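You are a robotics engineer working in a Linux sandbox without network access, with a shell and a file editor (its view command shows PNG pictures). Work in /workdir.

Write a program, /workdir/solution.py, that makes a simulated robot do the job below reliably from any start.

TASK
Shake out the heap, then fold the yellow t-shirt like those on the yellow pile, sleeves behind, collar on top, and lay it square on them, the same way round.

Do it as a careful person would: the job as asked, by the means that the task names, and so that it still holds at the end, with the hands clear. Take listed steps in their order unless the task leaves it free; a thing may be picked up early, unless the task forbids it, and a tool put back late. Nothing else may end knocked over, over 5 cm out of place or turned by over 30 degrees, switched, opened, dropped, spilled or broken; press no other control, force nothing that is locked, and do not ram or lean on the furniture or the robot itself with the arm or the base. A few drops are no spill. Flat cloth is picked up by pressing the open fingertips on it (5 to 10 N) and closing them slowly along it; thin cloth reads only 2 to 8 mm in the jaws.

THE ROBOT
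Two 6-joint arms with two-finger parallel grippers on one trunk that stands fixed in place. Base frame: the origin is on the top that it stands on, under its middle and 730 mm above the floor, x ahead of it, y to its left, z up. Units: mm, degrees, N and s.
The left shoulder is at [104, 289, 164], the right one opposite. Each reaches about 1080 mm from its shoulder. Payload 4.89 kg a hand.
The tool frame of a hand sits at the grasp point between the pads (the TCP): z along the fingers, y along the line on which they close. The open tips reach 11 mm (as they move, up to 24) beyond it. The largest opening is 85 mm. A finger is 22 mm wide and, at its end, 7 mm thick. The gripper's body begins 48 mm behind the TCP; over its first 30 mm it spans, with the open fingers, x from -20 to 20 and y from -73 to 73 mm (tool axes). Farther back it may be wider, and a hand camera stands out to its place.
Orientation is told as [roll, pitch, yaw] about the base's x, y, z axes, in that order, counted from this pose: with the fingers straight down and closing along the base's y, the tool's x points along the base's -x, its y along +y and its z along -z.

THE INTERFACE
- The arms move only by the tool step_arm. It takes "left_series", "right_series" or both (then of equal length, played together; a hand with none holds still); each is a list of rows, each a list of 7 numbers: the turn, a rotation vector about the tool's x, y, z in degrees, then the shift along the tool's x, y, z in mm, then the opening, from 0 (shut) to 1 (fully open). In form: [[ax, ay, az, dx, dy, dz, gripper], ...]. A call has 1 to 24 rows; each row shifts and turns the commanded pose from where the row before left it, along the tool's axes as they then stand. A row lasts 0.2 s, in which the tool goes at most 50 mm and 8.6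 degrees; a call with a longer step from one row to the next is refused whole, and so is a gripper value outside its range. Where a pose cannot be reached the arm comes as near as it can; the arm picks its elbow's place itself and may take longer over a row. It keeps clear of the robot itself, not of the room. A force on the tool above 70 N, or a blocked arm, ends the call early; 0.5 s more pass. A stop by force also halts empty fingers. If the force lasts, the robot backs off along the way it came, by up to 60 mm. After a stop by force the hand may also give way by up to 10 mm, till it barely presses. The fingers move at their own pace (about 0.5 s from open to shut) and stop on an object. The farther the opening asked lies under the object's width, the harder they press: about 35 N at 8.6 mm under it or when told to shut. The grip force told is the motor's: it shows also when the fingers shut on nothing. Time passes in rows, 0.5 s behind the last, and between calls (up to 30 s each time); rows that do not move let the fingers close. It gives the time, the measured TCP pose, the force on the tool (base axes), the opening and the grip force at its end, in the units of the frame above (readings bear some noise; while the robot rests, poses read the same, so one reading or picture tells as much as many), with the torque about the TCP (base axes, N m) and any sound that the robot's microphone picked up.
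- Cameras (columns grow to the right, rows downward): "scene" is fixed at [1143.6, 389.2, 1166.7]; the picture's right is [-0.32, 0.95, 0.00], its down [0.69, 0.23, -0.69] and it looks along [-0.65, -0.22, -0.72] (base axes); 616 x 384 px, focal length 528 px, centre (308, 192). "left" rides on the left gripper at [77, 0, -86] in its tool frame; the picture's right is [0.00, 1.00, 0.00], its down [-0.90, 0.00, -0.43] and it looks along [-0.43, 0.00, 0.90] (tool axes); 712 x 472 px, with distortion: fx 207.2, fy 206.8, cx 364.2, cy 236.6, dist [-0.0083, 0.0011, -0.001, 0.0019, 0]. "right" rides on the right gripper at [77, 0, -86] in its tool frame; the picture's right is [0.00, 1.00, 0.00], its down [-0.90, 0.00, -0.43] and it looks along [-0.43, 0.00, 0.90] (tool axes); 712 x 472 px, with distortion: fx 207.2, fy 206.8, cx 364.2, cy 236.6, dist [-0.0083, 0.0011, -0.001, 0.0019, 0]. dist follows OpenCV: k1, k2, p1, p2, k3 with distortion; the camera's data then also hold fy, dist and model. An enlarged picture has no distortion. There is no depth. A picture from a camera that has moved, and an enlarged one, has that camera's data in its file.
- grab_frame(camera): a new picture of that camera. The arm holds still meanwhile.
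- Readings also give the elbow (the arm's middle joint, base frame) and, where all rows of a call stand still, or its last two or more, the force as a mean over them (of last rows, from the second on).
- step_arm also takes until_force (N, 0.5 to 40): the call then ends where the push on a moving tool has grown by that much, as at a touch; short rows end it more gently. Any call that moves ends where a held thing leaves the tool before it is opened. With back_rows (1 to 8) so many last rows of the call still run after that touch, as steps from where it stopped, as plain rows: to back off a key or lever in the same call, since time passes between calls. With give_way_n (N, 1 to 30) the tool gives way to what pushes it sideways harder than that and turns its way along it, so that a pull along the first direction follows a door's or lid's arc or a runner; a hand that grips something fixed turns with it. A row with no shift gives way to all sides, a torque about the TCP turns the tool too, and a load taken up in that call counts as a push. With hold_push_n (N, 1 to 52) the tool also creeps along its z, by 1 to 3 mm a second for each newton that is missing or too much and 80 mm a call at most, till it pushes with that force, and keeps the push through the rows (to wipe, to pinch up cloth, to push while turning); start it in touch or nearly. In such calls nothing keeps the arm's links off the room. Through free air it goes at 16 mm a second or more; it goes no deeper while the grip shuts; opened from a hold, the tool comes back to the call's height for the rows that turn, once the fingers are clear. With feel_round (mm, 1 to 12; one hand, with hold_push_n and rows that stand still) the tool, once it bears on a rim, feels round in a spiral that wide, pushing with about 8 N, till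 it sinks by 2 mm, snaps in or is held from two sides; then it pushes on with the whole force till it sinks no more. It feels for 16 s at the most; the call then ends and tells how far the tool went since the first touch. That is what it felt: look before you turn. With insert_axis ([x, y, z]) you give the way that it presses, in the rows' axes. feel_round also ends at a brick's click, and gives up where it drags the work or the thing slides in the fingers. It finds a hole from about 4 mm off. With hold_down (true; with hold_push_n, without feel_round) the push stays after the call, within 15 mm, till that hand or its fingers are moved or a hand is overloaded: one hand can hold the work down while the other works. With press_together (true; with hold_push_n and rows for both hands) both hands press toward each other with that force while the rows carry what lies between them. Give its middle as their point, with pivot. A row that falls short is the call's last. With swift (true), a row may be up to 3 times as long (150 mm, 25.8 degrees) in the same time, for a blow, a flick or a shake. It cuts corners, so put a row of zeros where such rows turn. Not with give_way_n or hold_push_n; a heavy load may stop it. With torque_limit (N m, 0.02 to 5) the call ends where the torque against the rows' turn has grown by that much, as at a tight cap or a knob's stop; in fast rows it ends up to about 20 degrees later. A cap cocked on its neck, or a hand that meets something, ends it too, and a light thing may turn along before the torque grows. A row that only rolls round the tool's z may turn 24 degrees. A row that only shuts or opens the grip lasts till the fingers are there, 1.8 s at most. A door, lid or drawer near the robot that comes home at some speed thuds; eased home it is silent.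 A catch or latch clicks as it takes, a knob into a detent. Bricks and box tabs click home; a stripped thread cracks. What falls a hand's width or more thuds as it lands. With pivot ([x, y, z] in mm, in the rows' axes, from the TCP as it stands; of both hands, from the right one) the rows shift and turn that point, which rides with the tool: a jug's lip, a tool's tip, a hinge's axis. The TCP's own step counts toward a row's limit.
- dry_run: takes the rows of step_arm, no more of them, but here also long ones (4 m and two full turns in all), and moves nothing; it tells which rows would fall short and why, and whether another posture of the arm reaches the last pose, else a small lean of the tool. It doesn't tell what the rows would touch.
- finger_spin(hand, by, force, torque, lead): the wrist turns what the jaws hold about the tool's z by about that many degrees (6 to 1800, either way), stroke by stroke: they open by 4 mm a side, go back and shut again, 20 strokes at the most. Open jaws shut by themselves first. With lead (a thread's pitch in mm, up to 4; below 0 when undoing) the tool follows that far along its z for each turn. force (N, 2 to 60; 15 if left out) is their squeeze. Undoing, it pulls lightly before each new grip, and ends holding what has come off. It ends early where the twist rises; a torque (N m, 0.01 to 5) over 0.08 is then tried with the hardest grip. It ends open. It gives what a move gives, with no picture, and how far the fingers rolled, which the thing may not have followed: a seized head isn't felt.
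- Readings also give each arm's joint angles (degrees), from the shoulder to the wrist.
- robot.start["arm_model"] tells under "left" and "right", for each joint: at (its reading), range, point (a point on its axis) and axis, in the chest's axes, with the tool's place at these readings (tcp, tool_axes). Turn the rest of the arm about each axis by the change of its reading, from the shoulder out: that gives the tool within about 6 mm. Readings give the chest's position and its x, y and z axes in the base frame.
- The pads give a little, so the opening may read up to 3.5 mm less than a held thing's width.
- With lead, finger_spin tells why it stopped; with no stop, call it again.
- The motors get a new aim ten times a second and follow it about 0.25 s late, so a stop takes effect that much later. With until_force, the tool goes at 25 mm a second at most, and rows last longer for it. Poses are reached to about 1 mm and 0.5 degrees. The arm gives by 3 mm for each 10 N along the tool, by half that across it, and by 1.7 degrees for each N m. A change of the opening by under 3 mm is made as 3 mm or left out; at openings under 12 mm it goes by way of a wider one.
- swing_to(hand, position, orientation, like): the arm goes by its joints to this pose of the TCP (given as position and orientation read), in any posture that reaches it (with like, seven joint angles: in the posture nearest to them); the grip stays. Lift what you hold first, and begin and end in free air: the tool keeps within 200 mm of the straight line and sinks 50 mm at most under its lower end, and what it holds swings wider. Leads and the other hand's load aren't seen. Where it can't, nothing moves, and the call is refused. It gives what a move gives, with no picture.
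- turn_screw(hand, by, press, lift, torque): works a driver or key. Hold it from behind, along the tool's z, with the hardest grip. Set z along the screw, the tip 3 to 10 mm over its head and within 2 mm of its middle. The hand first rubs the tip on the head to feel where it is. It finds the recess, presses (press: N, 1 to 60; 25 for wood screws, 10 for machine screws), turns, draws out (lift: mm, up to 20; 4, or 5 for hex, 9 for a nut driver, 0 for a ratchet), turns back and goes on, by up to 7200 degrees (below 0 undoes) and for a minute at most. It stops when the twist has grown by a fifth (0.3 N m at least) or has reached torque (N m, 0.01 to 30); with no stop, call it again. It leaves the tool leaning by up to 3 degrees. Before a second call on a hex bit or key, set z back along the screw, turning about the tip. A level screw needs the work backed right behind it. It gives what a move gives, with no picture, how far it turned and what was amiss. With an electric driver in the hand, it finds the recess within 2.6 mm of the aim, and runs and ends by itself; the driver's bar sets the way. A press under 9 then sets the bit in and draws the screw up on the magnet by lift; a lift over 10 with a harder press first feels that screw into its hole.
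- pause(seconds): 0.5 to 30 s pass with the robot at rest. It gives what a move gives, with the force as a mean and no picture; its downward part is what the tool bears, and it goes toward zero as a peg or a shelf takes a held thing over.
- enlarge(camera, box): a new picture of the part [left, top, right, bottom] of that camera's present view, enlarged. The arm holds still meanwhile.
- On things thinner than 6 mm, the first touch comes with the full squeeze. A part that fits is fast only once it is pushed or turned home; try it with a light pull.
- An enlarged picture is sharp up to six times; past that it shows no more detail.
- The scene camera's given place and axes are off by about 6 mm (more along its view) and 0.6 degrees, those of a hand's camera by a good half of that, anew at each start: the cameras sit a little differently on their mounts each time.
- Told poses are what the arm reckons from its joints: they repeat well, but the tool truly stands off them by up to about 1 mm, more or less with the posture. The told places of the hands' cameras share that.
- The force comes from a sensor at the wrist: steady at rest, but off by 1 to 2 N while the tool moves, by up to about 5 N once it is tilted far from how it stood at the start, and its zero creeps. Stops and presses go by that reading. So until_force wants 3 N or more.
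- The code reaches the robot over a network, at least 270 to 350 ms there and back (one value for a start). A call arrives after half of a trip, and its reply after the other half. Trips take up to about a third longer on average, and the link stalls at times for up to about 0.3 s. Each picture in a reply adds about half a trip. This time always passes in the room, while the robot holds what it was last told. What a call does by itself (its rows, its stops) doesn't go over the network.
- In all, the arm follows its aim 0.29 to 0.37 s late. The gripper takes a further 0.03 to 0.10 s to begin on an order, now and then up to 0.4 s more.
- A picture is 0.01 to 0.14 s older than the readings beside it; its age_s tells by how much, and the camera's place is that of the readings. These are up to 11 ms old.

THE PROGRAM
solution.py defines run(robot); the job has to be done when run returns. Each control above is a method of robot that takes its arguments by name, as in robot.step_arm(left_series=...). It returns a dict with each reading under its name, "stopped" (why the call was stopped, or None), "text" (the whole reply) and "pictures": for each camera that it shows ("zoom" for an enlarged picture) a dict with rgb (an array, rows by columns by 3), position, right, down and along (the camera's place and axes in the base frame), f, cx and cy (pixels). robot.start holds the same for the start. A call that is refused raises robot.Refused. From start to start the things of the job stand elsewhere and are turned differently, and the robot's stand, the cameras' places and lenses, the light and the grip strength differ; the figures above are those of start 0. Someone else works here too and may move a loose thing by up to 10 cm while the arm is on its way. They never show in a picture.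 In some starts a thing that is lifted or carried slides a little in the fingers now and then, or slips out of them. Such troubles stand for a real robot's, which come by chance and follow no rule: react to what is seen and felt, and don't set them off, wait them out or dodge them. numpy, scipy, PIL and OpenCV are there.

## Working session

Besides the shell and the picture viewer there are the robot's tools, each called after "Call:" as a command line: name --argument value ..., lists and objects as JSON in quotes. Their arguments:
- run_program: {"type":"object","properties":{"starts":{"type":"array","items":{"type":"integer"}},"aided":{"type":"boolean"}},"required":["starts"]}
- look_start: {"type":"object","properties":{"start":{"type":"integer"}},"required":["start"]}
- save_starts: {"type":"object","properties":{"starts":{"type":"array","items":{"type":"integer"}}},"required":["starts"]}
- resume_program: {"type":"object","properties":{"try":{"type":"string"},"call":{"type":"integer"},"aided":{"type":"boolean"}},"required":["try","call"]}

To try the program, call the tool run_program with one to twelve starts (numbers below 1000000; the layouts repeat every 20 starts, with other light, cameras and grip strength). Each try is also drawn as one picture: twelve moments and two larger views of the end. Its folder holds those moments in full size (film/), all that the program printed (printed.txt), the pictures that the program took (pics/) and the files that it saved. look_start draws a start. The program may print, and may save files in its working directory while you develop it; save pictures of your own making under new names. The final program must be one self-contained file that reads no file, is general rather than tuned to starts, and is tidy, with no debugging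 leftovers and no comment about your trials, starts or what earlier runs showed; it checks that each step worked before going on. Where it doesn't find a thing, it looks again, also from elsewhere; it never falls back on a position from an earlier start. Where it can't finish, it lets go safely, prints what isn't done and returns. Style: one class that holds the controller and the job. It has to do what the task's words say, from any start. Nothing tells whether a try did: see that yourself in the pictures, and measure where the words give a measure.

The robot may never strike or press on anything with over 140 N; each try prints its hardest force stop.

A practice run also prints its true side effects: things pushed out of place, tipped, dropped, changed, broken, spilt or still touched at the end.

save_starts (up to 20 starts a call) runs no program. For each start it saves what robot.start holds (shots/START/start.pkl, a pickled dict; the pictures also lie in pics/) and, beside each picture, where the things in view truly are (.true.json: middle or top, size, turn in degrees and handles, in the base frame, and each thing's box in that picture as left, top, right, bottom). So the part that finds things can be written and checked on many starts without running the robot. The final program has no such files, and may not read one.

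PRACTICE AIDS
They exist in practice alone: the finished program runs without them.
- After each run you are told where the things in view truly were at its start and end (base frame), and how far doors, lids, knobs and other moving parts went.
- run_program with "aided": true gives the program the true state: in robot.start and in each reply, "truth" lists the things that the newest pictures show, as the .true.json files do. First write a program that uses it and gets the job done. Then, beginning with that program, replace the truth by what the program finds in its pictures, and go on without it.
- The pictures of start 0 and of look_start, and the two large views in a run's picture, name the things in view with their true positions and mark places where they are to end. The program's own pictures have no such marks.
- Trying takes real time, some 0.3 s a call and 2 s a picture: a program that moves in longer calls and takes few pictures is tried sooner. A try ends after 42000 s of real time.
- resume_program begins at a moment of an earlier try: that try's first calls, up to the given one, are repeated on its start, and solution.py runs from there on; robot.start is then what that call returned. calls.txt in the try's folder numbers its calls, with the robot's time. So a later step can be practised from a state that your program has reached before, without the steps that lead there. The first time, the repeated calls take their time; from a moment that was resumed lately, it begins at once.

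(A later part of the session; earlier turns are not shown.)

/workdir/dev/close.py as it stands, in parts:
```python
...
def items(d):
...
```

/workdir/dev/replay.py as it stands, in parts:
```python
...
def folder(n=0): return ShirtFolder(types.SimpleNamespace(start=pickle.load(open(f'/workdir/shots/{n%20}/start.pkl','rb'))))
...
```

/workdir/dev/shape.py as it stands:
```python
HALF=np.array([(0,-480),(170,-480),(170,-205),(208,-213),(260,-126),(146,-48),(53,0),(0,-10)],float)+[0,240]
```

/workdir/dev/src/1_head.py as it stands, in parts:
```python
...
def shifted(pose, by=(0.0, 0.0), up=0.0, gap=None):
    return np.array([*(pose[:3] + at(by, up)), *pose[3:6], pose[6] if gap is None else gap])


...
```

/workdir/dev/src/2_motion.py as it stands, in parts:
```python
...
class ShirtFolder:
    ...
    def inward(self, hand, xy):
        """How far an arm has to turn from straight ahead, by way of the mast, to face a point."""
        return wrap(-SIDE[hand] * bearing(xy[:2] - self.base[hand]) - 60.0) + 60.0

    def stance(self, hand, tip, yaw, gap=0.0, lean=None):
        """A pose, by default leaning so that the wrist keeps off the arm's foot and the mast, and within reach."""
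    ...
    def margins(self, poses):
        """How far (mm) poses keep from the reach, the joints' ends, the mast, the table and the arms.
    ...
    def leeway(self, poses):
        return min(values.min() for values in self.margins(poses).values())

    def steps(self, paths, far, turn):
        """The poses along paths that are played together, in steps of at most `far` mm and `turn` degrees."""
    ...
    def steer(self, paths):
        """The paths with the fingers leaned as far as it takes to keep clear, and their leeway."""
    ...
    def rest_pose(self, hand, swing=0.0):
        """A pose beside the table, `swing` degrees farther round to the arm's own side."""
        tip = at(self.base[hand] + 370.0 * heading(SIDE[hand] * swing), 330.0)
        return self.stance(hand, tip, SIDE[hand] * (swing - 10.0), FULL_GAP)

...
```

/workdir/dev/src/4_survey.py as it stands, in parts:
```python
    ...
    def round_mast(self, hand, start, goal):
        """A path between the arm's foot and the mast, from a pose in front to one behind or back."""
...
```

View /workdir/pics/c.png

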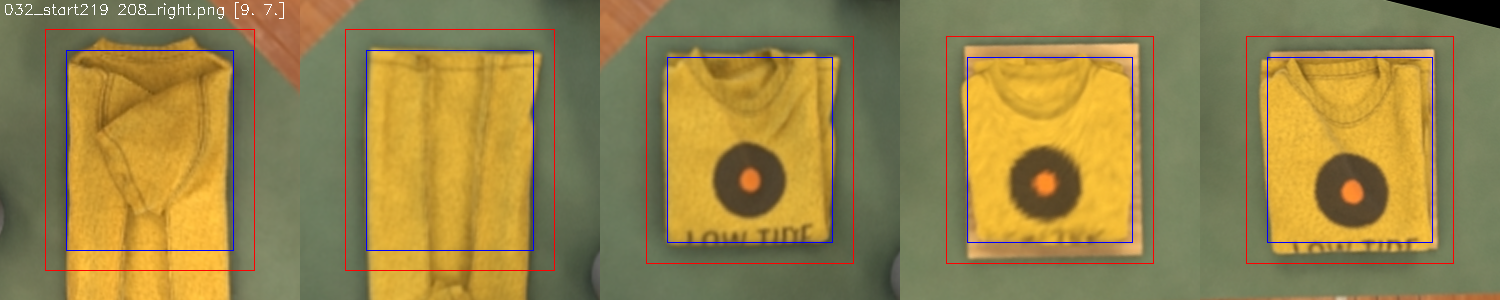

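```bash
cd /workdir/dev; cat src/2_motion.py
```

```text
def enclosing_rectangle(points):
    """Corners of the rectangle round a patch whose sides run along most of the patch's outline."""
    hull = cv2.convexHull(np.float32(points))[:, 0]
    sides = np.roll(hull, -1, 0) - hull
    angles, lengths = np.array([bearing(side) for side in sides]), np.linalg.norm(sides, axis=1)
    angle = max(np.arange(0.0, 90.0, 0.25), key=lambda a: lengths @ np.exp(-(wrap(4 * (angles - a)) / 8) ** 2))
    axes = np.array([heading(angle), heading(angle + 90.0)])
    low, high = (hull @ axes.T).min(0), (hull @ axes.T).max(0)
    return np.array([low, (high[0], low[1]), high, (low[0], high[1])]) @ axes


class ShirtFolder:
    def __init__(self, robot):
        self.robot = robot
        self.now = robot.start
        self.base = {h: np.array(robot.start["arm_model"][h]["point"][0][:2], float) for h in HANDS}
        self.pose = {h: self.read_pose(h, self.now[h + "_finger_gap"] if self.now[h + "_finger_gap"] > 20 else 0.0) for h in HANDS}
        self.table = None
        self.pile = None
        self.carrier = None
        self.lenience = 1.0

    # ---- the arms' geometry

    def read_pose(self, hand, gap):
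        axes = Rot.from_euler("xyz", self.now[hand + "_orientation"], degrees=True).as_matrix() @ TOOL_DOWN
        lean = unit(axes[:2, 2]) * np.degrees(np.arccos(np.clip(-axes[2, 2], -1, 1)))
        yaw = bearing((attitude(0.0, lean) @ TOOL_DOWN).T @ axes @ TOOL_DOWN[:, 0])
        return self.stance(hand, np.array(self.now[hand + "_position"]) + TIP * axes[:, 2], yaw, min(gap, FULL_GAP), lean)

    def inward(self, hand, xy):
        """How far an arm has to turn from straight ahead, by way of the mast, to face a point."""
        return wrap(-SIDE[hand] * bearing(xy[:2] - self.base[hand]) - 60.0) + 60.0

    def stance(self, hand, tip, yaw, gap=0.0, lean=None):
        """A pose, by default leaning so that the wrist keeps off the arm's foot and the mast, and within reach."""
        out = tip[:2] - self.base[hand]
        radius = np.linalg.norm(out)
        if lean is None:
            lean = unit(out) * (np.interp(np.hypot(radius, tip[2] + 100), [730, 900], [0, 50]) - np.interp(radius, [200, 330], [32, 0]))
            lean = lean - unit(tip[:2]) * np.interp(np.linalg.norm(tip[:2]), [110, 190], [25, 0])
        middle = -SIDE[hand] * (self.inward(hand, tip) - np.degrees(np.arcsin(134.0 / max(radius, 270.0))))
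        return np.array([*tip, middle + wrap(yaw - middle), *lean, gap], float)

    def arm(self, hand, poses):
        """Joint angles, spare reach and link capsules of an arm at each of these poses."""
        flip = np.array([1.0, -SIDE[hand], 1.0])
        tcp, axes = tool_frame(poses)
        tcp, x, y, z = tcp * flip, axes[..., 0] * flip, axes[..., 1] * flip, axes[..., 2] * flip
        foot = np.broadcast_to(at(self.base[hand], 164.0) * flip, tcp.shape)
        wrist = tcp - 242.0 * z
        reach_x, reach_y, _ = (wrist - foot).T
        radius = np.hypot(reach_x, reach_y)
        q1 = np.arctan2(reach_y, reach_x) - np.arcsin(np.minimum(1.0, 134.0 / radius))
        e = np.stack([np.cos(q1), np.sin(q1), 0 * q1], -1)
        n = np.cross(UP, e)
        axis = np.cross(z, n)
        axis /= np.linalg.norm(axis, axis=-1, keepdims=True)
        knuckle = wrist - 100.0 * axis
        out, rise = dot(knuckle - foot, e), (knuckle - foot)[:, 2]
        span = np.hypot(out, rise)
        q3 = np.arccos(np.clip((span ** 2 - 425.0 ** 2 - 392.0 ** 2) / (2 * 425.0 * 392.0), -1, 1))
        q2 = np.arctan2(out, rise) - np.arctan2(392.0 * np.sin(q3), 425.0 + 392.0 * np.cos(q3))
        q4 = q2 + q3 - np.arctan2(dot(axis, e), axis[:, 2]) + np.pi / 2
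        q5 = np.arccos(np.clip(-dot(z, n), -1, 1))
        q6 = -np.arctan2(dot(np.cross(axis, x), z), -dot(axis, x))
        q = np.degrees(np.stack([q1, q2, q3, q4, q5, q6], -1))
        for joint, about in ((0, 0.0), (3, 104.0), (5, wrap(q[:, 0]) + SIDE[hand] * poses[:, 3])):
            q[:, joint] = about + wrap(q[:, joint] - about)
        elbow = foot + 425.0 * (np.sin(q2)[:, None] * e + np.cos(q2)[:, None] * UP)
        links = [
            (foot - 164.0 * UP, foot + 10.0 * UP, 75.0),
            (foot, foot + 155.0 * n, 72.0),
            (foot + 138.0 * n, elbow + 138.0 * n, 55.0),
            (elbow + 150.0 * n, elbow, 62.0),
            (elbow + 7.0 * n, knuckle - 127.0 * n, 45.0),
            (knuckle - 140.0 * n, knuckle, 45.0),
            (knuckle - 15.0 * axis, wrist, 45.0),
            (wrist - 15.0 * z, tcp - 110.0 * z, 45.0),
            (tcp - 65.0 * z - 50.0 * y, tcp - 65.0 * z + 50.0 * y, 25.0),
            (tcp - 100.0 * z + 75.0 * x, tcp - 150.0 * z + 90.0 * x, 24.0),
            (tcp - 50.0 * z, tcp, 20.0),
        ]
        body = np.stack([np.column_stack([a * flip, b * flip, np.full(len(a), r)]) for a, b, r in links], 1)
        return q, np.minimum(815.0 - span, radius - 140.0), body

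    def margins(self, poses):
        """How far (mm) poses keep from the reach, the joints' ends, the mast, the table and the arms.

        Where the hands are given several poses each, the left one's run down and the right one's across.
        """
        found, bodies = {}, {}
        for hand, options in poses.items():
            q, spare, body = self.arm(hand, np.atleast_2d(options))
            own = capsule_gaps(body[:, 5:], body[:, :5])
            margins = {
                "reach": spare + 15.0,
                "joints": 10.0 + 3.0 * np.minimum(q - JOINT_RANGES[:, 0], JOINT_RANGES[:, 1] - q).min(1),
                "mast": capsule_gaps(body, MAST).min((1, 2)),
                "arm": np.minimum(own[:, :, :3].min((1, 2)) - 25.0, own[:, 2:, 3:].min((1, 2)) + 10.0),
                "table": (np.minimum(body[..., 2], body[..., 5]) - body[..., 6])[:, 2:10].min(1) + 10.0,
            }
            found.update({(hand, name): values[:, None] if hand == "left" else values[None] for name, values in margins.items()})
            bodies[hand] = body
        if len(bodies) == 2:
            found["both", "arms"] = capsule_gaps(bodies["left"][:, None], bodies["right"][None]).min((2, 3))
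        return found

    def leeway(self, poses):
        return min(values.min() for values in self.margins(poses).values())

    def steps(self, paths, far, turn):
        """The poses along paths that are played together, in steps of at most `far` mm and `turn` degrees."""
        here = dict(self.pose)
        for i in range(max(map(len, paths.values()))):
            goal = {h: path[min(i, len(path) - 1)] for h, path in paths.items()}
            change = [goal[h] - here[h] for h in paths]
            spin = [np.hypot(d[3], np.linalg.norm(d[4:6])) + 0.3 * min(abs(d[3]), np.linalg.norm(d[4:6])) for d in change]
            count = int(max(max((np.linalg.norm(d[:3]) + 0.42 * np.linalg.norm(d[4:6])) / far, s / turn) for d, s in zip(change, spin))) + 1
            for k in range(1, count + 1):
                yield {**here, **{h: shifted(here[h] + d * k / count, gap=goal[h][6]) for h, d in zip(paths, change)}}
            here.update(goal)

    def path_leeway(self, paths):
        return min(self.leeway(poses) for poses in self.steps(paths, 70.0, 25.0))

    @staticmethod
    def leaned(pose):
        """The pose with its fingers leaned in several ways; open jaws stay level."""
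        tilts = [(a, 0) for a in (0, -12, 12, -24, 24, -36, 36)] if pose[6] else list(itertools.product((0, -16, 16, -32, 32), repeat=2))
        options = np.tile(pose, (len(tilts), 1))
        options[:, 4:6] += tilts @ np.array([heading(pose[3]), heading(pose[3] + 90.0)])
        return options[np.linalg.norm(options[:, 4:6], axis=1) <= max(52.0, np.linalg.norm(pose[4:6]) + 1)]

    def steer(self, paths):
        """The paths with the fingers leaned as far as it takes to keep clear, and their leeway."""
        room = self.path_leeway(paths)
        if room >= 10:
            return paths, room
        total, before, trail = np.zeros((1, 1)), {h: self.pose[h][None] for h in HANDS}, []
        for poses in self.steps(paths, 70.0, 25.0):
            options = {h: self.leaned(poses[h]) if h in paths else poses[h][None] for h in HANDS}
            sway = [((options[h][:, None, 4:6] - before[h][None, :, 4:6]) ** 2).sum(-1) / 40.0 for h in HANDS]
            tilt = [np.linalg.norm(options[h] - poses[h], axis=1) / 8.0 for h in HANDS]
            ways = (total + sway[0][:, None, :, None] + sway[1][None, :, None, :]).reshape(len(tilt[0]), len(tilt[1]), -1)
            total = ways.min(-1) + tilt[0][:, None] + tilt[1] + sum(np.maximum(16.0 - values, 0) ** 2 for values in self.margins(options).values())
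            trail.append((options, ways.argmin(-1)))
            before = options
        steered, k = {h: [] for h in paths}, total.argmin()
        for options, came_from in reversed(trail):
            picks = dict(zip(HANDS, np.unravel_index(k, came_from.shape)))
            for h in paths:
                steered[h].insert(0, options[h][picks[h]])
            k = came_from.ravel()[k]
        return max((paths, room), (steered, self.path_leeway(steered)), key=lambda found: found[1])

    # ---- motion

    def holds(self, hand):
        return self.pose[hand][6] == 0 and self.now[hand + "_finger_gap"] > 0.4

    def rows(self, hands, steps):
        """The tool's own steps that lead the hands through these poses."""
        rows = {h + "_series": [] for h in hands}
        for before, poses in zip([self.pose] + steps, steps):
            for h in hands:
                (p, axes), (q, new) = tool_frame(before[h]), tool_frame(poses[h])
                spin = Rot.from_matrix(axes.T @ new).as_rotvec(degrees=True)
                rows[h + "_series"].append([float(v) for v in (*spin, *(axes.T @ (q - p)), poses[h][6] / FULL_GAP)])
        return rows

    def in_reach(self, paths):
        """Whether the robot itself finds all of these paths in its reach."""
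        steps = list(self.steps(paths, 70.0, 25.0))
        picks = np.unique(np.linspace(0, len(steps) - 1, 24).round().astype(int))
        try:
            return "fall short" not in self.robot.dry_run(**self.rows(paths, [steps[k] for k in picks]))["text"]
        except self.robot.Refused:
            return True

    def play(self, paths, pace=48.0, **options):
        """Runs the hands along their paths at `pace` mm a row; tells whether they got to the end."""
        if pace > 50:
            options["swift"] = True
        steps = list(self.steps(paths, pace, 24.0 if pace > 50 else 8.2))
        for first in range(0, len(steps), 24):
            part = steps[first:first + 24]
            self.now = {**self.now, **self.robot.step_arm(**self.rows(paths, part), **options)}
            self.pose = part[-1]
            told = {h: self.read_pose(h, self.pose[h][6]) for h in paths}
            arrived = not self.now["stopped"] and all(np.linalg.norm((told[h] - self.pose[h])[:3]) < 12 for h in paths)
            if not arrived or "hold_push_n" in options:
                self.pose.update(told)
            if self.now["stopped"] or not (arrived or "hold_push_n" in options):
                return False
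        return True

    def move(self, paths, pace=140.0, steer=True):
        """Like play, for paths that have to be clear and to be run to their end with all that is held."""
        if not paths:
            return
        steered, room = self.steer(paths) if steer else (paths, self.path_leeway(paths))
        holding = [h for h in paths if self.holds(h) and all(pose[6] == 0 for pose in paths[h])]
        arrived = room >= -12 and self.play(steered, pace)
        if not all(map(self.holds, holding)):
            raise Setback("the cloth slipped out of the fingers")
        if not (arrived or steer and not holding and all(self.detour(h, path) for h, path in paths.items())):
            raise Setback("a hand did not arrive")

    def detour(self, hand, path):
        """Brings an empty hand that was halted on a path to its end by another way; tells whether that worked."""
        here = self.pose[hand]
        rest = path[int(np.argmin([np.linalg.norm((pose - here)[:3]) for pose in path])):]
        ways = [(0.6 * (rest[0] - here)[:2], 0.0), (100.0 * unit(here[:2]), 0.0), ((0.0, 0.0), 120.0), (120.0 * unit(self.base[hand] - here[:2]), 40.0)]
        for by, up in ways:
            way, room = self.steer({hand: [shifted(here, by, max(up, 90.0 - here[2]), max(here[6], PINCH_GAP))] + rest})
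            if room >= -12 and self.in_reach(way):
                return self.play(way, 100.0)
        return False

    def carried(self, hand, tips, spin=0.0, yaw=None):
        """A path through these fingertip points with shut jaws that turn by `spin` on the way, or as a list of turns tells."""
        path = [self.stance(hand, np.asarray(tip, float), 0.0) for tip in tips]
        for pose, turn in zip(path, spin if np.ndim(spin) else np.linspace(0, spin, len(path) + 1)[1:]):
            pose[3] = (self.pose[hand][3] if yaw is None else yaw) + turn
        return path

    def rest_pose(self, hand, swing=0.0):
        """A pose beside the table, `swing` degrees farther round to the arm's own side."""
        tip = at(self.base[hand] + 370.0 * heading(SIDE[hand] * swing), 330.0)
        return self.stance(hand, tip, SIDE[hand] * (swing - 10.0), FULL_GAP)

    def make_room(self, hand, poses):
        """Swings the idle arm aside as far as the working hand needs at these poses."""
        idle, swings = OTHER[hand], [0.0, 45.0, 90.0, 115.0]
        room = [min(12.0, *(self.margins({hand: pose, idle: self.rest_pose(idle, swing)})["both", "arms"].min() for pose in poses)) for swing in swings]
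        self.move({idle: [self.rest_pose(idle, swing) for swing in swings[:int(np.argmax(room)) + 1]]})

    def to_look(self, hands):
        """Paths that bring the hands' cameras over the front of the table."""
        paths = {}
        for h in hands:
            angle, goal = self.inward(h, self.pose[h]), self.look_pose(h, (290.0, SIDE[h] * 190.0))
            paths[h] = self.round_mast(h, self.pose[h], goal) if angle > 105 else [self.rest_pose(h, swing) for swing in (75.0, 30.0) if -angle > swing + 20] + [goal]
        return paths

    def look_pose(self, hand, xy, height=590.0, yaw=None):
        """A pose that puts the hand's camera over a point, with the fingers well out of the view."""
        yaw = 0.0 if yaw is None else yaw
        lean = -4.0 * heading(yaw)
        return self.stance(hand, at(xy, height) + attitude(yaw, lean) @ (-77.0, 0.0, 86.0 + TIP), yaw, FULL_GAP, lean)

    def off_edge(self, middle, outward):
        """The point nearest to `middle` at which both open fingertips stand on the table."""
        for back in range(0, 36, 3):
            if min(self.on_table(middle + (out - back) * outward) for out in (-PINCH_GAP / 2, PINCH_GAP / 2)) > 12:
                return middle - back * outward
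        raise Setback("the cloth lies too near the table's edge")

    def approach(self, plans, spin, height, scoop):
        """Sets the open fingers down by the plan that the arms can follow best; returns it and the fingers' poses."""
        choices, start = [], dict(self.pose)
        for plan in plans:
            for quarters in itertools.product((-90.0, 90.0), repeat=len(plan)):
                paths, fuss = {}, 0.0
                for (h, (spot, outward, later)), quarter in zip(plan.items(), quarters):
                    over = self.stance(h, at(self.off_edge(spot + outward * PINCH_GAP / 2, outward), height), bearing(outward) + quarter, PINCH_GAP, -scoop * outward)
                    paths[h] = [shifted(over, up=up) for up in (110, 50, 18, 4, 0)] + self.carried(h, later, spin, over[3])
                    fuss += 0.02 * abs(over[3] - self.pose[h][3])
                choices.append((fuss - min(self.path_leeway(paths), 16.0), paths, plan))
        choices.sort(key=lambda choice: choice[0])
        rated = []
        for _ in range(min(3, len(choices))):
            while choices and not any(merit >= (True, 11) for merit, _, _ in rated):
                _, paths, plan = choices.pop(0)
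                paths, room = self.steer(paths)
                rated.append(((room >= 22 or room > -12 and self.in_reach(paths), room), paths, plan))
            rated.sort(key=lambda choice: choice[0])
            _, paths, plan = rated.pop()
            down = {h: [pose for pose in path if pose[6] > 0] for h, path in paths.items()}
            if self.path_leeway(down) < -12:
                break
            if self.play(down, 140.0):
                return plan, {h: path[-1] for h, path in down.items()}
            self.move({h: [shifted(self.pose[h], up=60), shifted(start[h], gap=PINCH_GAP)] for h in plan})
        raise Setback("a hand could not reach the cloth")

    def pinch(self, *plans, spin=0.0, height=6.0, scoop=0.0):
        """Pinches up cloth by one of these plans; returns that plan if it worked.

        A plan gives for each hand the spot of one fingertip, the direction to the other one, which sweeps
        the cloth up to it, and the points that the hand has to reach later, turning by `spin`.
        Tilted by `scoop` degrees, the sweeping finger runs lower and so catches all layers of a thick edge.
        Where one of two hands stays empty, it tries again farther in on the cloth.
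        """
        plan, down = self.approach(plans, spin, height, scoop)
        gaps = [PINCH_GAP] * 4 + list(np.arange(PINCH_GAP - 11, 5, -11)) + [0.0]
        level, rise = heading(scoop) / 2
        for tries_left in (2, 1, 0):
            self.play({h: [shifted(down[h], plan[h][1] * level * (gap - PINCH_GAP), rise * (PINCH_GAP - gap), gap) for gap in gaps] for h in down}, hold_push_n=7.0)
            empty = [h for h in plan if not self.holds(h)]
            if not empty:
                return plan
            if not tries_left or len(empty) == len(plan) or not set(empty) <= set(down):
                break
            down = {h: shifted(down[h], -9.0 * plan[h][1]) for h in empty}
            self.move({h: [shifted(self.pose[h], up=30)] + [shifted(down[h], up=up) for up in (30, 28, 14, 4, 0)] for h in empty}, steer=False)
        self.move({h: [shifted(self.pose[h], up=up, gap=PINCH_GAP) for up in (3, 6, 9, 100)] for h in plan})
        return None

    def let_go(self, onward):
        """Paths that open the jaws and rise, brushing each cloth's end over in the given direction."""
        moves = ((8, 0, 20), (16, 0, 36), (24, 0, PINCH_GAP), (48, 1, PINCH_GAP), (56, 30, PINCH_GAP), (50, 75, PINCH_GAP))
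        paths = {}
        for h, direction in onward.items():
            slope = abs(tool_frame(self.pose[h])[1][2, 1])
            paths[h] = [shifted(self.pose[h], np.asarray(direction) * by, up + slope * gap / 2, gap) for by, up, gap in moves]
        return paths
```

```bash
cd /workdir/dev; cat src/4_survey.py; cat replay.py; sed -n 74,104p ../runs/032_start200/calls.txt | cut -c1-260
```

```text
    # ---- the table and the pile

    def round_mast(self, hand, start, goal):
        """A path between the arm's foot and the mast, from a pose in front to one behind or back."""
        angles = [self.inward(hand, pose) for pose in (start, goal)]
        path = []
        for angle in sorted((70.0, 95.0, 120.0, 145.0), reverse=angles[0] > angles[1]):
            if min(angles) + 10 < angle < max(angles) - 10:
                share = (angle - angles[0]) / (angles[1] - angles[0])
                pose = start + (goal - start) * share
                pose[:2] = self.base[hand] + np.interp(angle, [70, 120, 145], [280, 275, 330]) * heading(-SIDE[hand] * angle)
                pose[4:6] = -15.0 * heading(-SIDE[hand] * angle)
                path.append(shifted(pose, gap=goal[6]))
        return path + [goal]

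    def rear_pose(self, hand, farther=0.0):
        return self.look_pose(hand, (-150.0 - farther, SIDE[hand] * 280.0), 600.0, -SIDE[hand] * 85.0)

    def look_round(self, farther=0.0):
        """Finds the table's top and the pile, from in front of the mast and from behind it."""
        front = {h: self.look_pose(h, (440.0 - farther, SIDE[h] * 230.0), 600.0) for h in HANDS}
        rear = {h: self.rear_pose(h, farther) for h in HANDS}
        self.move({h: [front[h]] for h in HANDS})
        pictures = [self.picture(h) for h in HANDS]
        self.move({h: self.round_mast(h, front[h], rear[h]) for h in HANDS})
        pictures += [self.picture(h) for h in HANDS]
        for middle in self.read_survey(pictures):
            self.carrier = min(HANDS, key=lambda h: np.linalg.norm(middle - self.base[h]))
            self.pile = self.measure_pile(middle)
            self.move({self.carrier: [rear[self.carrier]]})
            if self.pile:
                break
        self.move({h: self.round_mast(h, rear[h], front[h]) for h in HANDS})
        if not self.pile:
            raise Setback("the pile is not in view")

    def read_survey(self, pictures):
        """Notes the table's outline and returns the middles of the yellow things on it, the hindmost first."""
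        yellow, green = np.any([self.colours(self.plan_view(picture, 0.0)) for picture in pictures], axis=0)
        off_arms = np.all([np.linalg.norm(GRID - foot, axis=-1) > 260 for foot in self.base.values()], axis=0)
        tops = [part for whole in patches(yellow | green)[:1] for part in patches(whole & green & off_arms)]
        if not tops:
            raise Setback("the table is not in view")
        self.table = enclosing_rectangle(GRID[np.any(tops, axis=0)])
        yellow = sum(self.colours(self.plan_view(picture, 40.0))[0].astype(int) for picture in pictures) > 0
        middles = [GRID[part].mean(0) for part in patches(yellow) if part.sum() * CELL ** 2 > 12000]
        return sorted((m for m in middles if self.on_table(m) > 60 and m[0] < 60), key=lambda m: m[0])

    def view_over(self, hand, xy, height):
        """The clear pose nearest to having the hand's camera over a point behind the mast."""
        for pull in (0.0, 60.0, 120.0, 180.0, 240.0):
            spot = xy + pull * unit(np.array([-200.0, SIDE[hand] * 230.0]) - xy)
            for yaw in (120.0, 150.0, 90.0, 180.0, 60.0):
                pose = self.look_pose(hand, spot, height, -SIDE[hand] * yaw)
                if self.path_leeway({hand: [pose]}) > 8:
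                    return pose
        raise Setback("the pile is out of reach")

    def measure_pile(self, middle):
        """Middle, collar bearing and (width, length) of the pile's top shirt, looked at from close by."""
        found = None
        for _ in range(3):
            self.move({self.carrier: [self.view_over(self.carrier, middle, 500.0)]})
            found = self.folded_shirt(self.plan_view(self.picture(self.carrier), PILE_HEIGHT), middle)
            if not found or np.linalg.norm(found[0] - middle) < 40:
                break
            middle = found[0]
        return found

    def top_shirt(self, hsv, near):
        """The yellow patch that a plan view shows near a point and the middle of the disc on it, or None."""
        yellow = self.colours(hsv)[0] & (np.linalg.norm(GRID - near, axis=-1) < 270)
        if yellow.sum() * CELL ** 2 < 12000:
            return None
        hue, saturation = np.median(hsv[yellow], axis=0)[:2]
        for part in patches(yellow & (hsv[..., 0] > min(hue, 44.0) - 5) & (hsv[..., 1] > 0.84 * saturation))[:1]:
            whole = stamp([cv2.convexHull(GRID[part].astype(np.float32))[:, 0]])
            for disc in patches(self.print_mask([hsv], cv2.erode(whole, np.ones((5, 5), np.uint8)) > 0))[:1]:
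                return whole > 0, GRID[disc].mean(0)
        return None

    def folded_shirt(self, hsv, near):
        """Middle, collar bearing and (width, length) of a folded shirt that a plan view shows near a point, or None."""
        found = self.top_shirt(hsv, near)
        if not found:
            return None
        patch, disc = found
        middle, angle, size = outline_box(GRID[patch])
        if patch.sum() * CELL ** 2 < 0.85 * size.prod() or size.min() < 160 or size.max() > 330:
            return None
        k = max(range(4), key=lambda quarter: heading(angle + 90 * quarter) @ (middle - disc))
        return middle, wrap(angle + 90 * k), size if k % 2 else size[::-1]

import pickle,numpy as np,glob,types,re,sys,json
sys.path.insert(0,'/workdir/dev')
from cam import load
from PIL import Image
exec(''.join(open(f).read() for f in sorted(glob.glob('/workdir/dev/src/[1-9]*.py'))))
def folder(n=0): return ShirtFolder(types.SimpleNamespace(start=pickle.load(open(f'/workdir/shots/{n%20}/start.pkl','rb'))))
def replay(d,want=None):
    """yields folder, view number, where, seen, views, truth"""
    n=int(d.split('start')[-1]); F=folder(n); pics=[f for f in sorted(glob.glob(d+'/pics/*.png')) if not f.split('/')[-1].startswith('000') and 'scene' not in f]
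    log=open(d+'/log.txt').read().splitlines(); F.read_survey([load(f) for f in pics[:4]]); m=re.search(r'pile \((\[.*?\]),(.*?),(\[.*?\])\) (\w+)','\n'.join(log))
    F.pile=(np.array(eval(m[1]),float),float(m[2]),np.array(eval(m[3]),float)); F.carrier=m[4]; F.choose_layout()
    m=re.search(r'layout (\[.*?\]) (\S+)','\n'.join(log)); F.middle,F.turn=np.array(eval(m[1]),float),float(m[2])
    i=4+sum('measure_pile' in l and l[0]=='[' for l in log); T=None
    for l in log:
        if l.startswith('    truth'): T=np.array(eval(l.split()[1]),float)
        if l.startswith('    view'):
            k,w=l.split()[1:3]; c=1 if w.startswith('pinch_') or w=='lay_doubled' else 2; fs=[pics[int(j)-1] for j in re.findall(r'#(\d+)',l)] or pics[i:i+c]; i+=c
            if want and w not in want: continue
            it=iter(fs); F.picture=lambda h: load(next(it)); F.files=fs
            yield (F,int(k),w,*F.look(HANDS[:c],30. if w=='shake_heap' else 3.),T)
def px(P,z=2): P=np.asarray(P,float); return np.round(np.stack([(440-P[...,1])/4*z,(700-P[...,0])/4*z],-1)).astype(np.int32)
def image(F,views,z=2):
    rgb=[cv2.cvtColor(v,cv2.COLOR_HSV2RGB) for v in views]; w=[sum(F.colours(v))*1.+(v[...,2]>0)*0.01 for v in views]
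    im=(sum(r*k[...,None] for r,k in zip(rgb,w))/(sum(w)[...,None]+1e-6)*255).clip(0,255).astype(np.uint8)
    return cv2.resize(im[400:205:-1,335:115:-1],None,fx=z,fy=z,interpolation=cv2.INTER_CUBIC)
def sheet(ims,c,w=None):
    w=w or 1560//c; h=w*ims[0].shape[0]//ims[0].shape[1]; S=Image.new('RGB',(w*c,h*-(-len(ims)//c)))
    for i,a in enumerate(ims): S.paste(Image.fromarray(a).resize((w,h),Image.LANCZOS),(i%c*w,i//c*h))
    S.save('/workdir/pics/a.png')
74 153.2 s dry_run
75 153.7 s dry_run
76 154.2 s dry_run
77 157.8 s step_arm
78 160.6 s step_arm
79 166.0 s step_arm
80 168.7 s step_arm
81 171.3 s step_arm
82 173.0 s step_arm
83 174.0 s step_arm
84 175.7 s step_arm
85 176.7 s step_arm
86 178.5 s step_arm
87 179.4 s step_arm
88 181.1 s step_arm
89 182.1 s step_arm
90 183.8 s step_arm
91 184.8 s step_arm
92 186.5 s step_arm
93 187.4 s step_arm
94 189.2 s step_arm
95 190.1 s step_arm
96 191.9 s step_arm
97 192.8 s step_arm
98 194.6 s step_arm
99 195.7 s step_arm
100 197.4 s step_arm
101 198.4 s step_arm
102 200.6 s step_arm
103 202.3 s step_arm
104 204.3 s step_arm
```

```bash
cd /workdir/dev; cat ../runs/032_start200/printed.txt | head -40; ls ../runs/032_start200; cat src/1_head.py | head -80; grep -n "def raise_hands" -A22 src/*.py; grep -n "def release" -A16 src/*.py;  grep -n "def step_off" -A14 src/*.py
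```

```text
Setback: the cloth slipped out of the fingers.
Setback: a hand did not arrive.
Setback: a hand did not arrive.
Setback: a hand did not arrive.
Setback: a hand did not arrive.
Setback: a hand did not arrive.
Setback: a hand did not arrive.
Setback: a hand did not arrive.
Setback: a hand did not arrive.
Setback: a hand did not arrive.
Setback: a hand did not arrive.
Setback: a hand did not arrive.
Not done: the shirt does not lie neatly folded and square on the pile.
calls.txt
film
film.png
pics
printed.txt
solution.py
"""Shakes out a yellow t-shirt, folds it like those on the pile and lays it on them.

A hand's pose is seven numbers: the point where its shut fingertips meet (x, y, z), its yaw,
the lean of its fingers (towards x and y, in degrees) and the gap of its jaws.
"""
import itertools

import cv2
import numpy as np
from scipy.spatial.transform import Rotation as Rot

HANDS = ("left", "right")
SIDE = {"left": 1.0, "right": -1.0}
OTHER = {"left": "right", "right": "left"}
UP = np.array([0.0, 0.0, 1.0])
TOOL_DOWN = np.diag([-1.0, 1.0, -1.0])
FULL_GAP = 85.0
TIP = 24.0
PINCH_GAP = 50.0
JOINT_RANGES = np.array([(-170, 170), (-95, 112), (2, 164), (-66, 273), (15, 165), (-175, 175)])
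MAST = np.array([(0, 0, 0, 0, 0, 1300, 22), (0, 0, 0, 0, 0, 70, 50), (-85, 10, 95, 55, 10, 95, 36)], float)

# The shirt lying flat: across from its middle line, and along from its middle towards the collar.
HALF_LENGTH = 240.0
HALF_WIDTH = 170.0
SHOULDER = 122.0
SLEEVE = 260.0
RIGHT_HALF = np.array([(53, 0), (146, -48), (SLEEVE, -126), (208, -213), (HALF_WIDTH, -205), (HALF_WIDTH, -2 * HALF_LENGTH)]) + (0, HALF_LENGTH)
SHIRT = np.vstack([[(0, HALF_LENGTH - 10)], RIGHT_HALF, RIGHT_HALF[::-1] * (-1, 1)])
PILE_HEIGHT = 50.0
DISC_BELOW = 41.0
COLLAR_TIPS = 10.0
TIME_LIMIT = 1500.0

# Plan views of the table share one grid.
CELL = 4.0
EXTENT = 900.0
GRID = np.stack(np.meshgrid(*[np.arange(-EXTENT, EXTENT, CELL)] * 2, indexing="ij"), -1)


class Setback(Exception):
    """A step did not work."""


def unit(v):
    v = np.asarray(v, float)
    return v / max(np.linalg.norm(v), 1e-9)


def heading(deg):
    return np.array([np.cos(np.radians(deg)), np.sin(np.radians(deg))])


def bearing(v):
    return float(np.degrees(np.arctan2(v[1], v[0])))


def wrap(deg):
    return (deg + 180.0) % 360.0 - 180.0


def across(v):
    return np.array([-v[1], v[0]])


def at(xy, z):
    return np.array([xy[0], xy[1], z], float)


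def placed(points, origin, turn):
    """Points of a pattern whose second axis is laid along the bearing `turn`."""
    points, along = np.asarray(points, float), heading(turn)
    return origin - points[..., :1] * across(along) + points[..., 1:] * along


def attitude(yaw, lean):
    tilt = Rot.from_rotvec(np.asarray(lean, float) @ [[0, -1, 0], [1, 0, 0]], degrees=True)
    return (tilt * Rot.from_rotvec(np.multiply.outer(yaw, UP), degrees=True)).as_matrix() @ TOOL_DOWN


src/5_open.py:179:    def raise_hands(self, hands):
src/5_open.py-180-        """Opens the jaws and raises the hands, the one farther from the mast first."""
src/5_open.py-181-        for hand in sorted(hands, key=lambda h: -np.linalg.norm(self.pose[h][:2])):
src/5_open.py-182-            heights = (2.0, 4.0, 6.0 + max(0.0, 100 - self.pose[hand][2]), 8.0 + max(0.0, 300 - self.pose[hand][2]))
src/5_open.py-183-            self.play(self.steer({hand: [shifted(self.pose[hand], up=up, gap=PINCH_GAP) for up in heights]})[0])
src/5_open.py-184-
src/5_open.py:174:    def release(self, onward):
src/5_open.py-175-        """Lets go and brings the cameras back over the table."""
src/5_open.py-176-        self.step_off(onward)
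src/5_open.py-177-        self.move(self.to_look(HANDS))
src/5_open.py-178-
src/5_open.py-179-    def raise_hands(self, hands):
src/5_open.py-180-        """Opens the jaws and raises the hands, the one farther from the mast first."""
src/5_open.py-181-        for hand in sorted(hands, key=lambda h: -np.linalg.norm(self.pose[h][:2])):
src/5_open.py-182-            heights = (2.0, 4.0, 6.0 + max(0.0, 100 - self.pose[hand][2]), 8.0 + max(0.0, 300 - self.pose[hand][2]))
src/5_open.py-183-            self.play(self.steer({hand: [shifted(self.pose[hand], up=up, gap=PINCH_GAP) for up in heights]})[0])
src/5_open.py-184-
src/5_open.py:165:    def step_off(self, onward):
src/5_open.py-166-        """Lets go, brushing the cloth's ends over as far as the arms have room for that."""
src/5_open.py-167-        for share in (1.0, 0.5, 0.0):
src/5_open.py-168-            paths, room = self.steer(self.let_go({h: share * direction for h, direction in onward.items()}))
src/5_open.py-169-            if room > 15 or room > 0 and self.in_reach(paths):
src/5_open.py-170-                break
src/5_open.py-171-        if not self.play(paths):
src/5_open.py-172-            self.raise_hands(onward)
src/5_open.py-173-
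src/5_open.py-174-    def release(self, onward):
src/5_open.py-175-        """Lets go and brings the cameras back over the table."""
src/5_open.py-176-        self.step_off(onward)
src/5_open.py-177-        self.move(self.to_look(HANDS))
src/5_open.py-178-
src/5_open.py-179-    def raise_hands(self, hands):
```

```bash
cd /workdir/dev; cat > so_check.py <<'E'
from replay import *
F=folder(200)
print(F.base)
for yaw in range(-180,181,30):
  for xy in ((170,-200),(200,-150),(140,-230)):
    F.pose['left']=F.stance('left',np.array([*xy,400.]),yaw); F.pose['right']=F.rest_pose('right')
    front=F.stance('left',np.array([290.,0,520]),-45)
    p={'left':F.round_mast('left',F.pose['left'],front)+[shifted(front,(0,60),-430)]}
    s,r=F.steer(p)
    worst=min(((v.min(),k) for poses in F.steps(s,70,25) for k,v in F.margins(poses).items()))
    print(xy,round(F.pose['left'][3]),round(F.inward('left',F.pose['left'])),len(p['left']),round(F.leeway(F.pose)),round(r),worst[1])
E
python3 so_check.py; cat fake.py | head -80
```

```text
{'left': array([ 60., 420.]), 'right': array([  60., -420.])}
(170, -200) -180 80 2 41 54 ('left', 'mast')
(200, -150) -180 76 2 65 65 ('left', 'arm')
(140, -230) -180 83 2 21 36 ('left', 'mast')
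(170, -200) -150 80 2 41 57 ('left', 'mast')
(200, -150) -150 76 2 65 63 ('left', 'arm')
(140, -230) -150 83 2 21 40 ('left', 'mast')
(170, -200) -120 80 2 41 62 ('left', 'mast')
(200, -150) -120 76 2 64 64 ('left', 'arm')
(140, -230) -120 83 2 21 40 ('left', 'mast')
(170, -200) -90 80 2 41 62 ('left', 'mast')
(200, -150) -90 76 2 65 65 ('right', 'arm')
(140, -230) -90 83 2 20 40 ('left', 'mast')
(170, -200) -60 80 2 41 62 ('left', 'mast')
(200, -150) -60 76 2 65 65 ('right', 'arm')
(140, -230) -60 83 2 16 40 ('left', 'mast')
(170, -200) -30 80 2 41 62 ('left', 'mast')
(200, -150) -30 76 2 65 65 ('right', 'arm')
(140, -230) -30 83 2 21 40 ('left', 'mast')
(170, -200) 0 80 2 41 62 ('left', 'mast')
(200, -150) 0 76 2 65 65 ('right', 'arm')
(140, -230) 0 83 2 13 40 ('left', 'mast')
(170, -200) 30 80 2 27 62 ('left', 'mast')
(200, -150) 30 76 2 65 65 ('right', 'arm')
(140, -230) 30 83 2 -4 40 ('left', 'mast')
(170, -200) 60 80 2 41 57 ('left', 'mast')
(200, -150) 60 76 2 65 65 ('right', 'arm')
(140, -230) 60 83 2 21 40 ('left', 'mast')
(170, -200) 90 80 2 41 54 ('left', 'mast')
(200, -150) 90 76 2 65 65 ('right', 'arm')
(140, -230) 90 83 2 20 36 ('left', 'mast')
(170, -200) -240 80 2 14 50 ('left', 'mast')
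(200, -150) -240 76 2 1 65 ('right', 'arm')
(140, -230) -240 83 2 16 32 ('left', 'mast')
(170, -200) -210 80 2 41 52 ('left', 'mast')
(200, -150) -210 76 2 65 65 ('right', 'arm')
(140, -230) -210 83 2 21 34 ('left', 'mast')
(170, -200) -180 80 2 41 54 ('left', 'mast')
(200, -150) -180 76 2 65 65 ('left', 'arm')
(140, -230) -180 83 2 21 36 ('left', 'mast')
# a crude stand-in (one-layer cloth, no self collision) to catch plain mistakes before spending simulator time
import sys,pickle,json,os,runpy,time,numpy as np,cv2
sys.path.insert(0,'/workdir/dev')
from scipy.spatial.transform import Rotation as Rot
from scipy.sparse import coo_matrix
from scipy.sparse.csgraph import dijkstra
from cam import project
R0=np.diag([-1.,1,-1])
HALF=np.array([(0,-240),(170,-240),(170,70),(215,40),(265,140),(165,222),(60,240),(0,225)],float)
exec(open('/workdir/dev/shape.py').read()) if os.path.exists('/workdir/dev/shape.py') else None
def reach(gap): return 11+57*(np.sqrt(1-(gap/114-0.1045)**2)-0.766)
def rot2(a): c,s=np.cos(np.radians(a)),np.sin(np.radians(a)); return np.array([[c,-s],[s,c]])
class Fake:
    class Refused(Exception): pass
    def __init__(s,n,aided=True):
        s.rng=np.random.default_rng(n); n%=20; s.aided=aided
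        st=pickle.load(open(f'/workdir/shots/{n}/start.pkl','rb')); t=json.load(open(f'/workdir/shots/{n}/pics/000_scene.true.json'))['things'][0]
        s.cams={k:dict(v) for k,v in st['pictures'].items()}; s.s={k:v for k,v in st.items() if k!='pictures'}
        s.pose={h:(np.array(st[h+'_position'],float),R0.copy()) for h in('left','right')}; s.gap={h:85. for h in s.pose}; s.held={}; s.t=0.; s.k=0; s.cand={}
        corner,ang={0:((610,-55),45),1:((600,-50),45),2:((690,-10),45),3:((680,-10),45),4:((610,-50),45),5:((640,40),45),7:((580,10),-45),9:((640,-30),-45),10:((570,0),45),12:((690,-20),45),14:((590,0),45),17:((610,-10),45),18:((680,15),45),8:((690,0),45),11:((680,0),45)}.get(n,((610,-45),45))
        s.A=rot2(ang); s.c=np.array(corner,float); s.sg=1 if ang>0 else -1
        s.pile=s.c+s.A@([-927,585] if ang>0 else [-927,-215]); s.pileyaw=ang-90+s.rng.uniform(-6,6)
        poly=np.vstack([HALF,(HALF*[-1,1])[-2:0:-1]]).astype(np.float32); g=22.
        I,J=np.meshgrid(np.arange(-14,15),np.arange(-13,14),indexing='ij'); U=np.stack([I*g,J*g],-1)
        d=np.array([[cv2.pointPolygonTest(poly,tuple(map(float,u)),True) for u in r] for r in U]); ok=d>-13
        idx=np.where(ok,np.cumsum(ok).reshape(ok.shape)-1,-1); s.U=U[ok].copy(); I,J=I[ok],J[ok]
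        dense=np.vstack([np.linspace(poly[i],poly[(i+1)%len(poly)],80) for i in range(len(poly))])
        for i in np.where(d[ok]<9)[0]: s.U[i]=dense[np.linalg.norm(dense-s.U[i],axis=1).argmin()]
        s.key=[int(np.linalg.norm(s.U-k,axis=1).argmin()) for k in (HALF[1],HALF[1]*[-1,1],HALF[4],HALF[4]*[-1,1],HALF[-1])]
        P=np.pad(idx,2,constant_values=-1); sh=lambda a,b:P[2+a:P.shape[0]-2+a,2+b:P.shape[1]-2+b][ok]; me=np.arange(len(s.U)); s.groups=[]
        for a,b,k in((1,0,1),(0,1,1),(1,1,.6),(1,-1,.6),(2,0,.05),(0,2,.05)):
            o=sh(a,b); col=((I if a else J)//max(abs(a),abs(b)))%2
            for c in(0,1):
                m=(o>=0)&(col==c); s.groups.append((me[m],o[m],np.linalg.norm(s.U[me[m]]-s.U[o[m]],axis=1),k))
        T=np.vstack([np.stack([me,sh(1,0),sh(1,1)],1),np.stack([me,sh(1,1),sh(0,1)],1)]); s.T=T[(T>=0).all(1)]
        e=[np.concatenate([g[i] for g in s.groups[:8]]) for i in range(3)]; s.geo=dijkstra(coo_matrix((e[2]+1e-6,(e[0],e[1])),shape=(len(me),)*2),directed=False)
        s.geo=np.minimum(s.geo,np.linalg.norm(s.U[:,None]-s.U[None],axis=2)*1.02)
        r=np.linalg.norm(s.U,axis=1); th=np.arctan2(s.U[:,1],s.U[:,0])+s.rng.uniform(0,6); rr=r*(0.33+0.12*np.sin(5*th+r/60))
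        s.X=np.stack([t['centre'][0]+rr*np.cos(th),t['centre'][1]+rr*np.sin(th),np.maximum(2,125-r*0.6)],1); s.V=np.zeros_like(s.X); s.awake=False; s.stamp=-r/1000
        if os.environ.get('FLAT'):
            sd=1; a=sd*85+s.rng.uniform(-5,5); u=s.U*[(-1 if os.environ['FLAT']=='down' else 1),1]; s.X=np.c_[u@rot2(a-90).T+[235,-20],np.full(len(u),2.)]
        s.start=s.reply(list(s.cams))
    def floor(s,X):
        l=(X[:,:2]-s.c)@s.A; on=(l[:,0]<0)&(l[:,0]>-1280)&(l[:,1]*s.sg>0)&(l[:,1]*s.sg<800); z=np.where(on&(X[:,2]>-25),2.,-728.)
        l=(X[:,:2]-s.pile)@rot2(s.pileyaw); return np.where((abs(l[:,0])<113)&(abs(l[:,1])<101)&(X[:,2]>30),52.,z)
    def advance(s,new,T=0.2):
        n=int(T/0.004); old=dict(s.pose); s.pose=dict(old,**new); s.t+=T
        if not s.awake: return
        X,V,dt=s.X,s.V,0.004; w=np.ones(len(X))
        for h,(i,_) in s.held.items(): w[i]=0
        G=[(a,b,L,(k*w[a]/np.maximum(w[a]+w[b],1e-9))[:,None],(k*w[b]/np.maximum(w[a]+w[b],1e-9))[:,None]) for a,b,L,k in s.groups]
        for k in range(1,n+1):
            X0=X.copy(); V[:,2]-=9810*dt; V*=0.975; X=X+V*dt; fl=s.floor(X0)
            for h,(i,loc) in s.held.items():
                X[i]=(old[h][0]+loc@old[h][1].T)*(1-k/n)+(s.pose[h][0]+loc@s.pose[h][1].T)*k/n
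                d=X-X[i[0]]; r=np.linalg.norm(d,axis=1)+1e-9; X=X-d*(w*np.maximum(0,r-s.geo[i[0]]-6)/r)[:,None]
            for a,b,L,wa,wb in G:
                d=X[b]-X[a]; r=np.sqrt((d*d).sum(1))+1e-9; d*=(1-L/r)[:,None]; X[a]+=wa*d; X[b]-=wb*d
            pen=np.maximum(fl-X[:,2],0)*w; X[:,2]+=pen; d=(X-X0)[:,:2]; r=np.linalg.norm(d,axis=1)+1e-9; X[:,:2]-=d*np.minimum(1,1.5*pen/r)[:,None]
            V=(X-X0)/dt
        s.stamp=np.where(X[:,2]>fl+14,s.t+X[:,2]/1e4,s.stamp); s.X,s.V=X,V
        if not s.held and abs(V).max()<25: s.awake=False
    def grip(s,h,g):
        p,R=s.pose[h]; loc=(s.X-p)@R
        if g<s.gap[h]-1 and h not in s.held:
            m=np.where((abs(loc[:,0])<17)&(abs(loc[:,1])<s.gap[h]/2+6)&(loc[:,2]>-30)&(loc[:,2]<reach(g)+6))[0]; s.cand[h]=np.union1d(s.cand.get(h,[]),m).astype(int)
            if g<8:
                m=s.cand.pop(h)
                if len(m): m=m[np.argsort(abs(loc[m,1]))]; l=loc[m]*[1,0.1,0]; l[:,2]=np.minimum(22,8+abs(loc[m,1])*0.5); s.held[h]=(m,l); s.awake=True
        if g>s.gap[h]+1: s.cand.pop(h,None)
        if g>12 and h in s.held: del s.held[h]
        s.gap[h]=g
    def step_arm(s,left_series=None,right_series=None,**k):
        ser={h:r for h,r in(('left',left_series),('right',right_series)) if r}; lim=3 if k.get('swift') else 1; n=len(next(iter(ser.values()))); stopped=None
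        assert n<=24 and all(len(r)==n for r in ser.values())
        for i in range(n):
            new={}
            for h,rs in ser.items():
                r=rs[i]; assert np.linalg.norm(r[3:6])<=50*lim and np.linalg.norm(r[:3])<=8.6*lim and 0<=r[6]<=1,r
                p,R=s.pose[h]; p=p+R@r[3:6]; R=R@Rot.from_rotvec(r[:3],degrees=True).as_matrix(); tip=p+R[:,2]*reach(r[6]*85); fl=s.floor(np.array([[tip[0],tip[1],100]]))[0]
```

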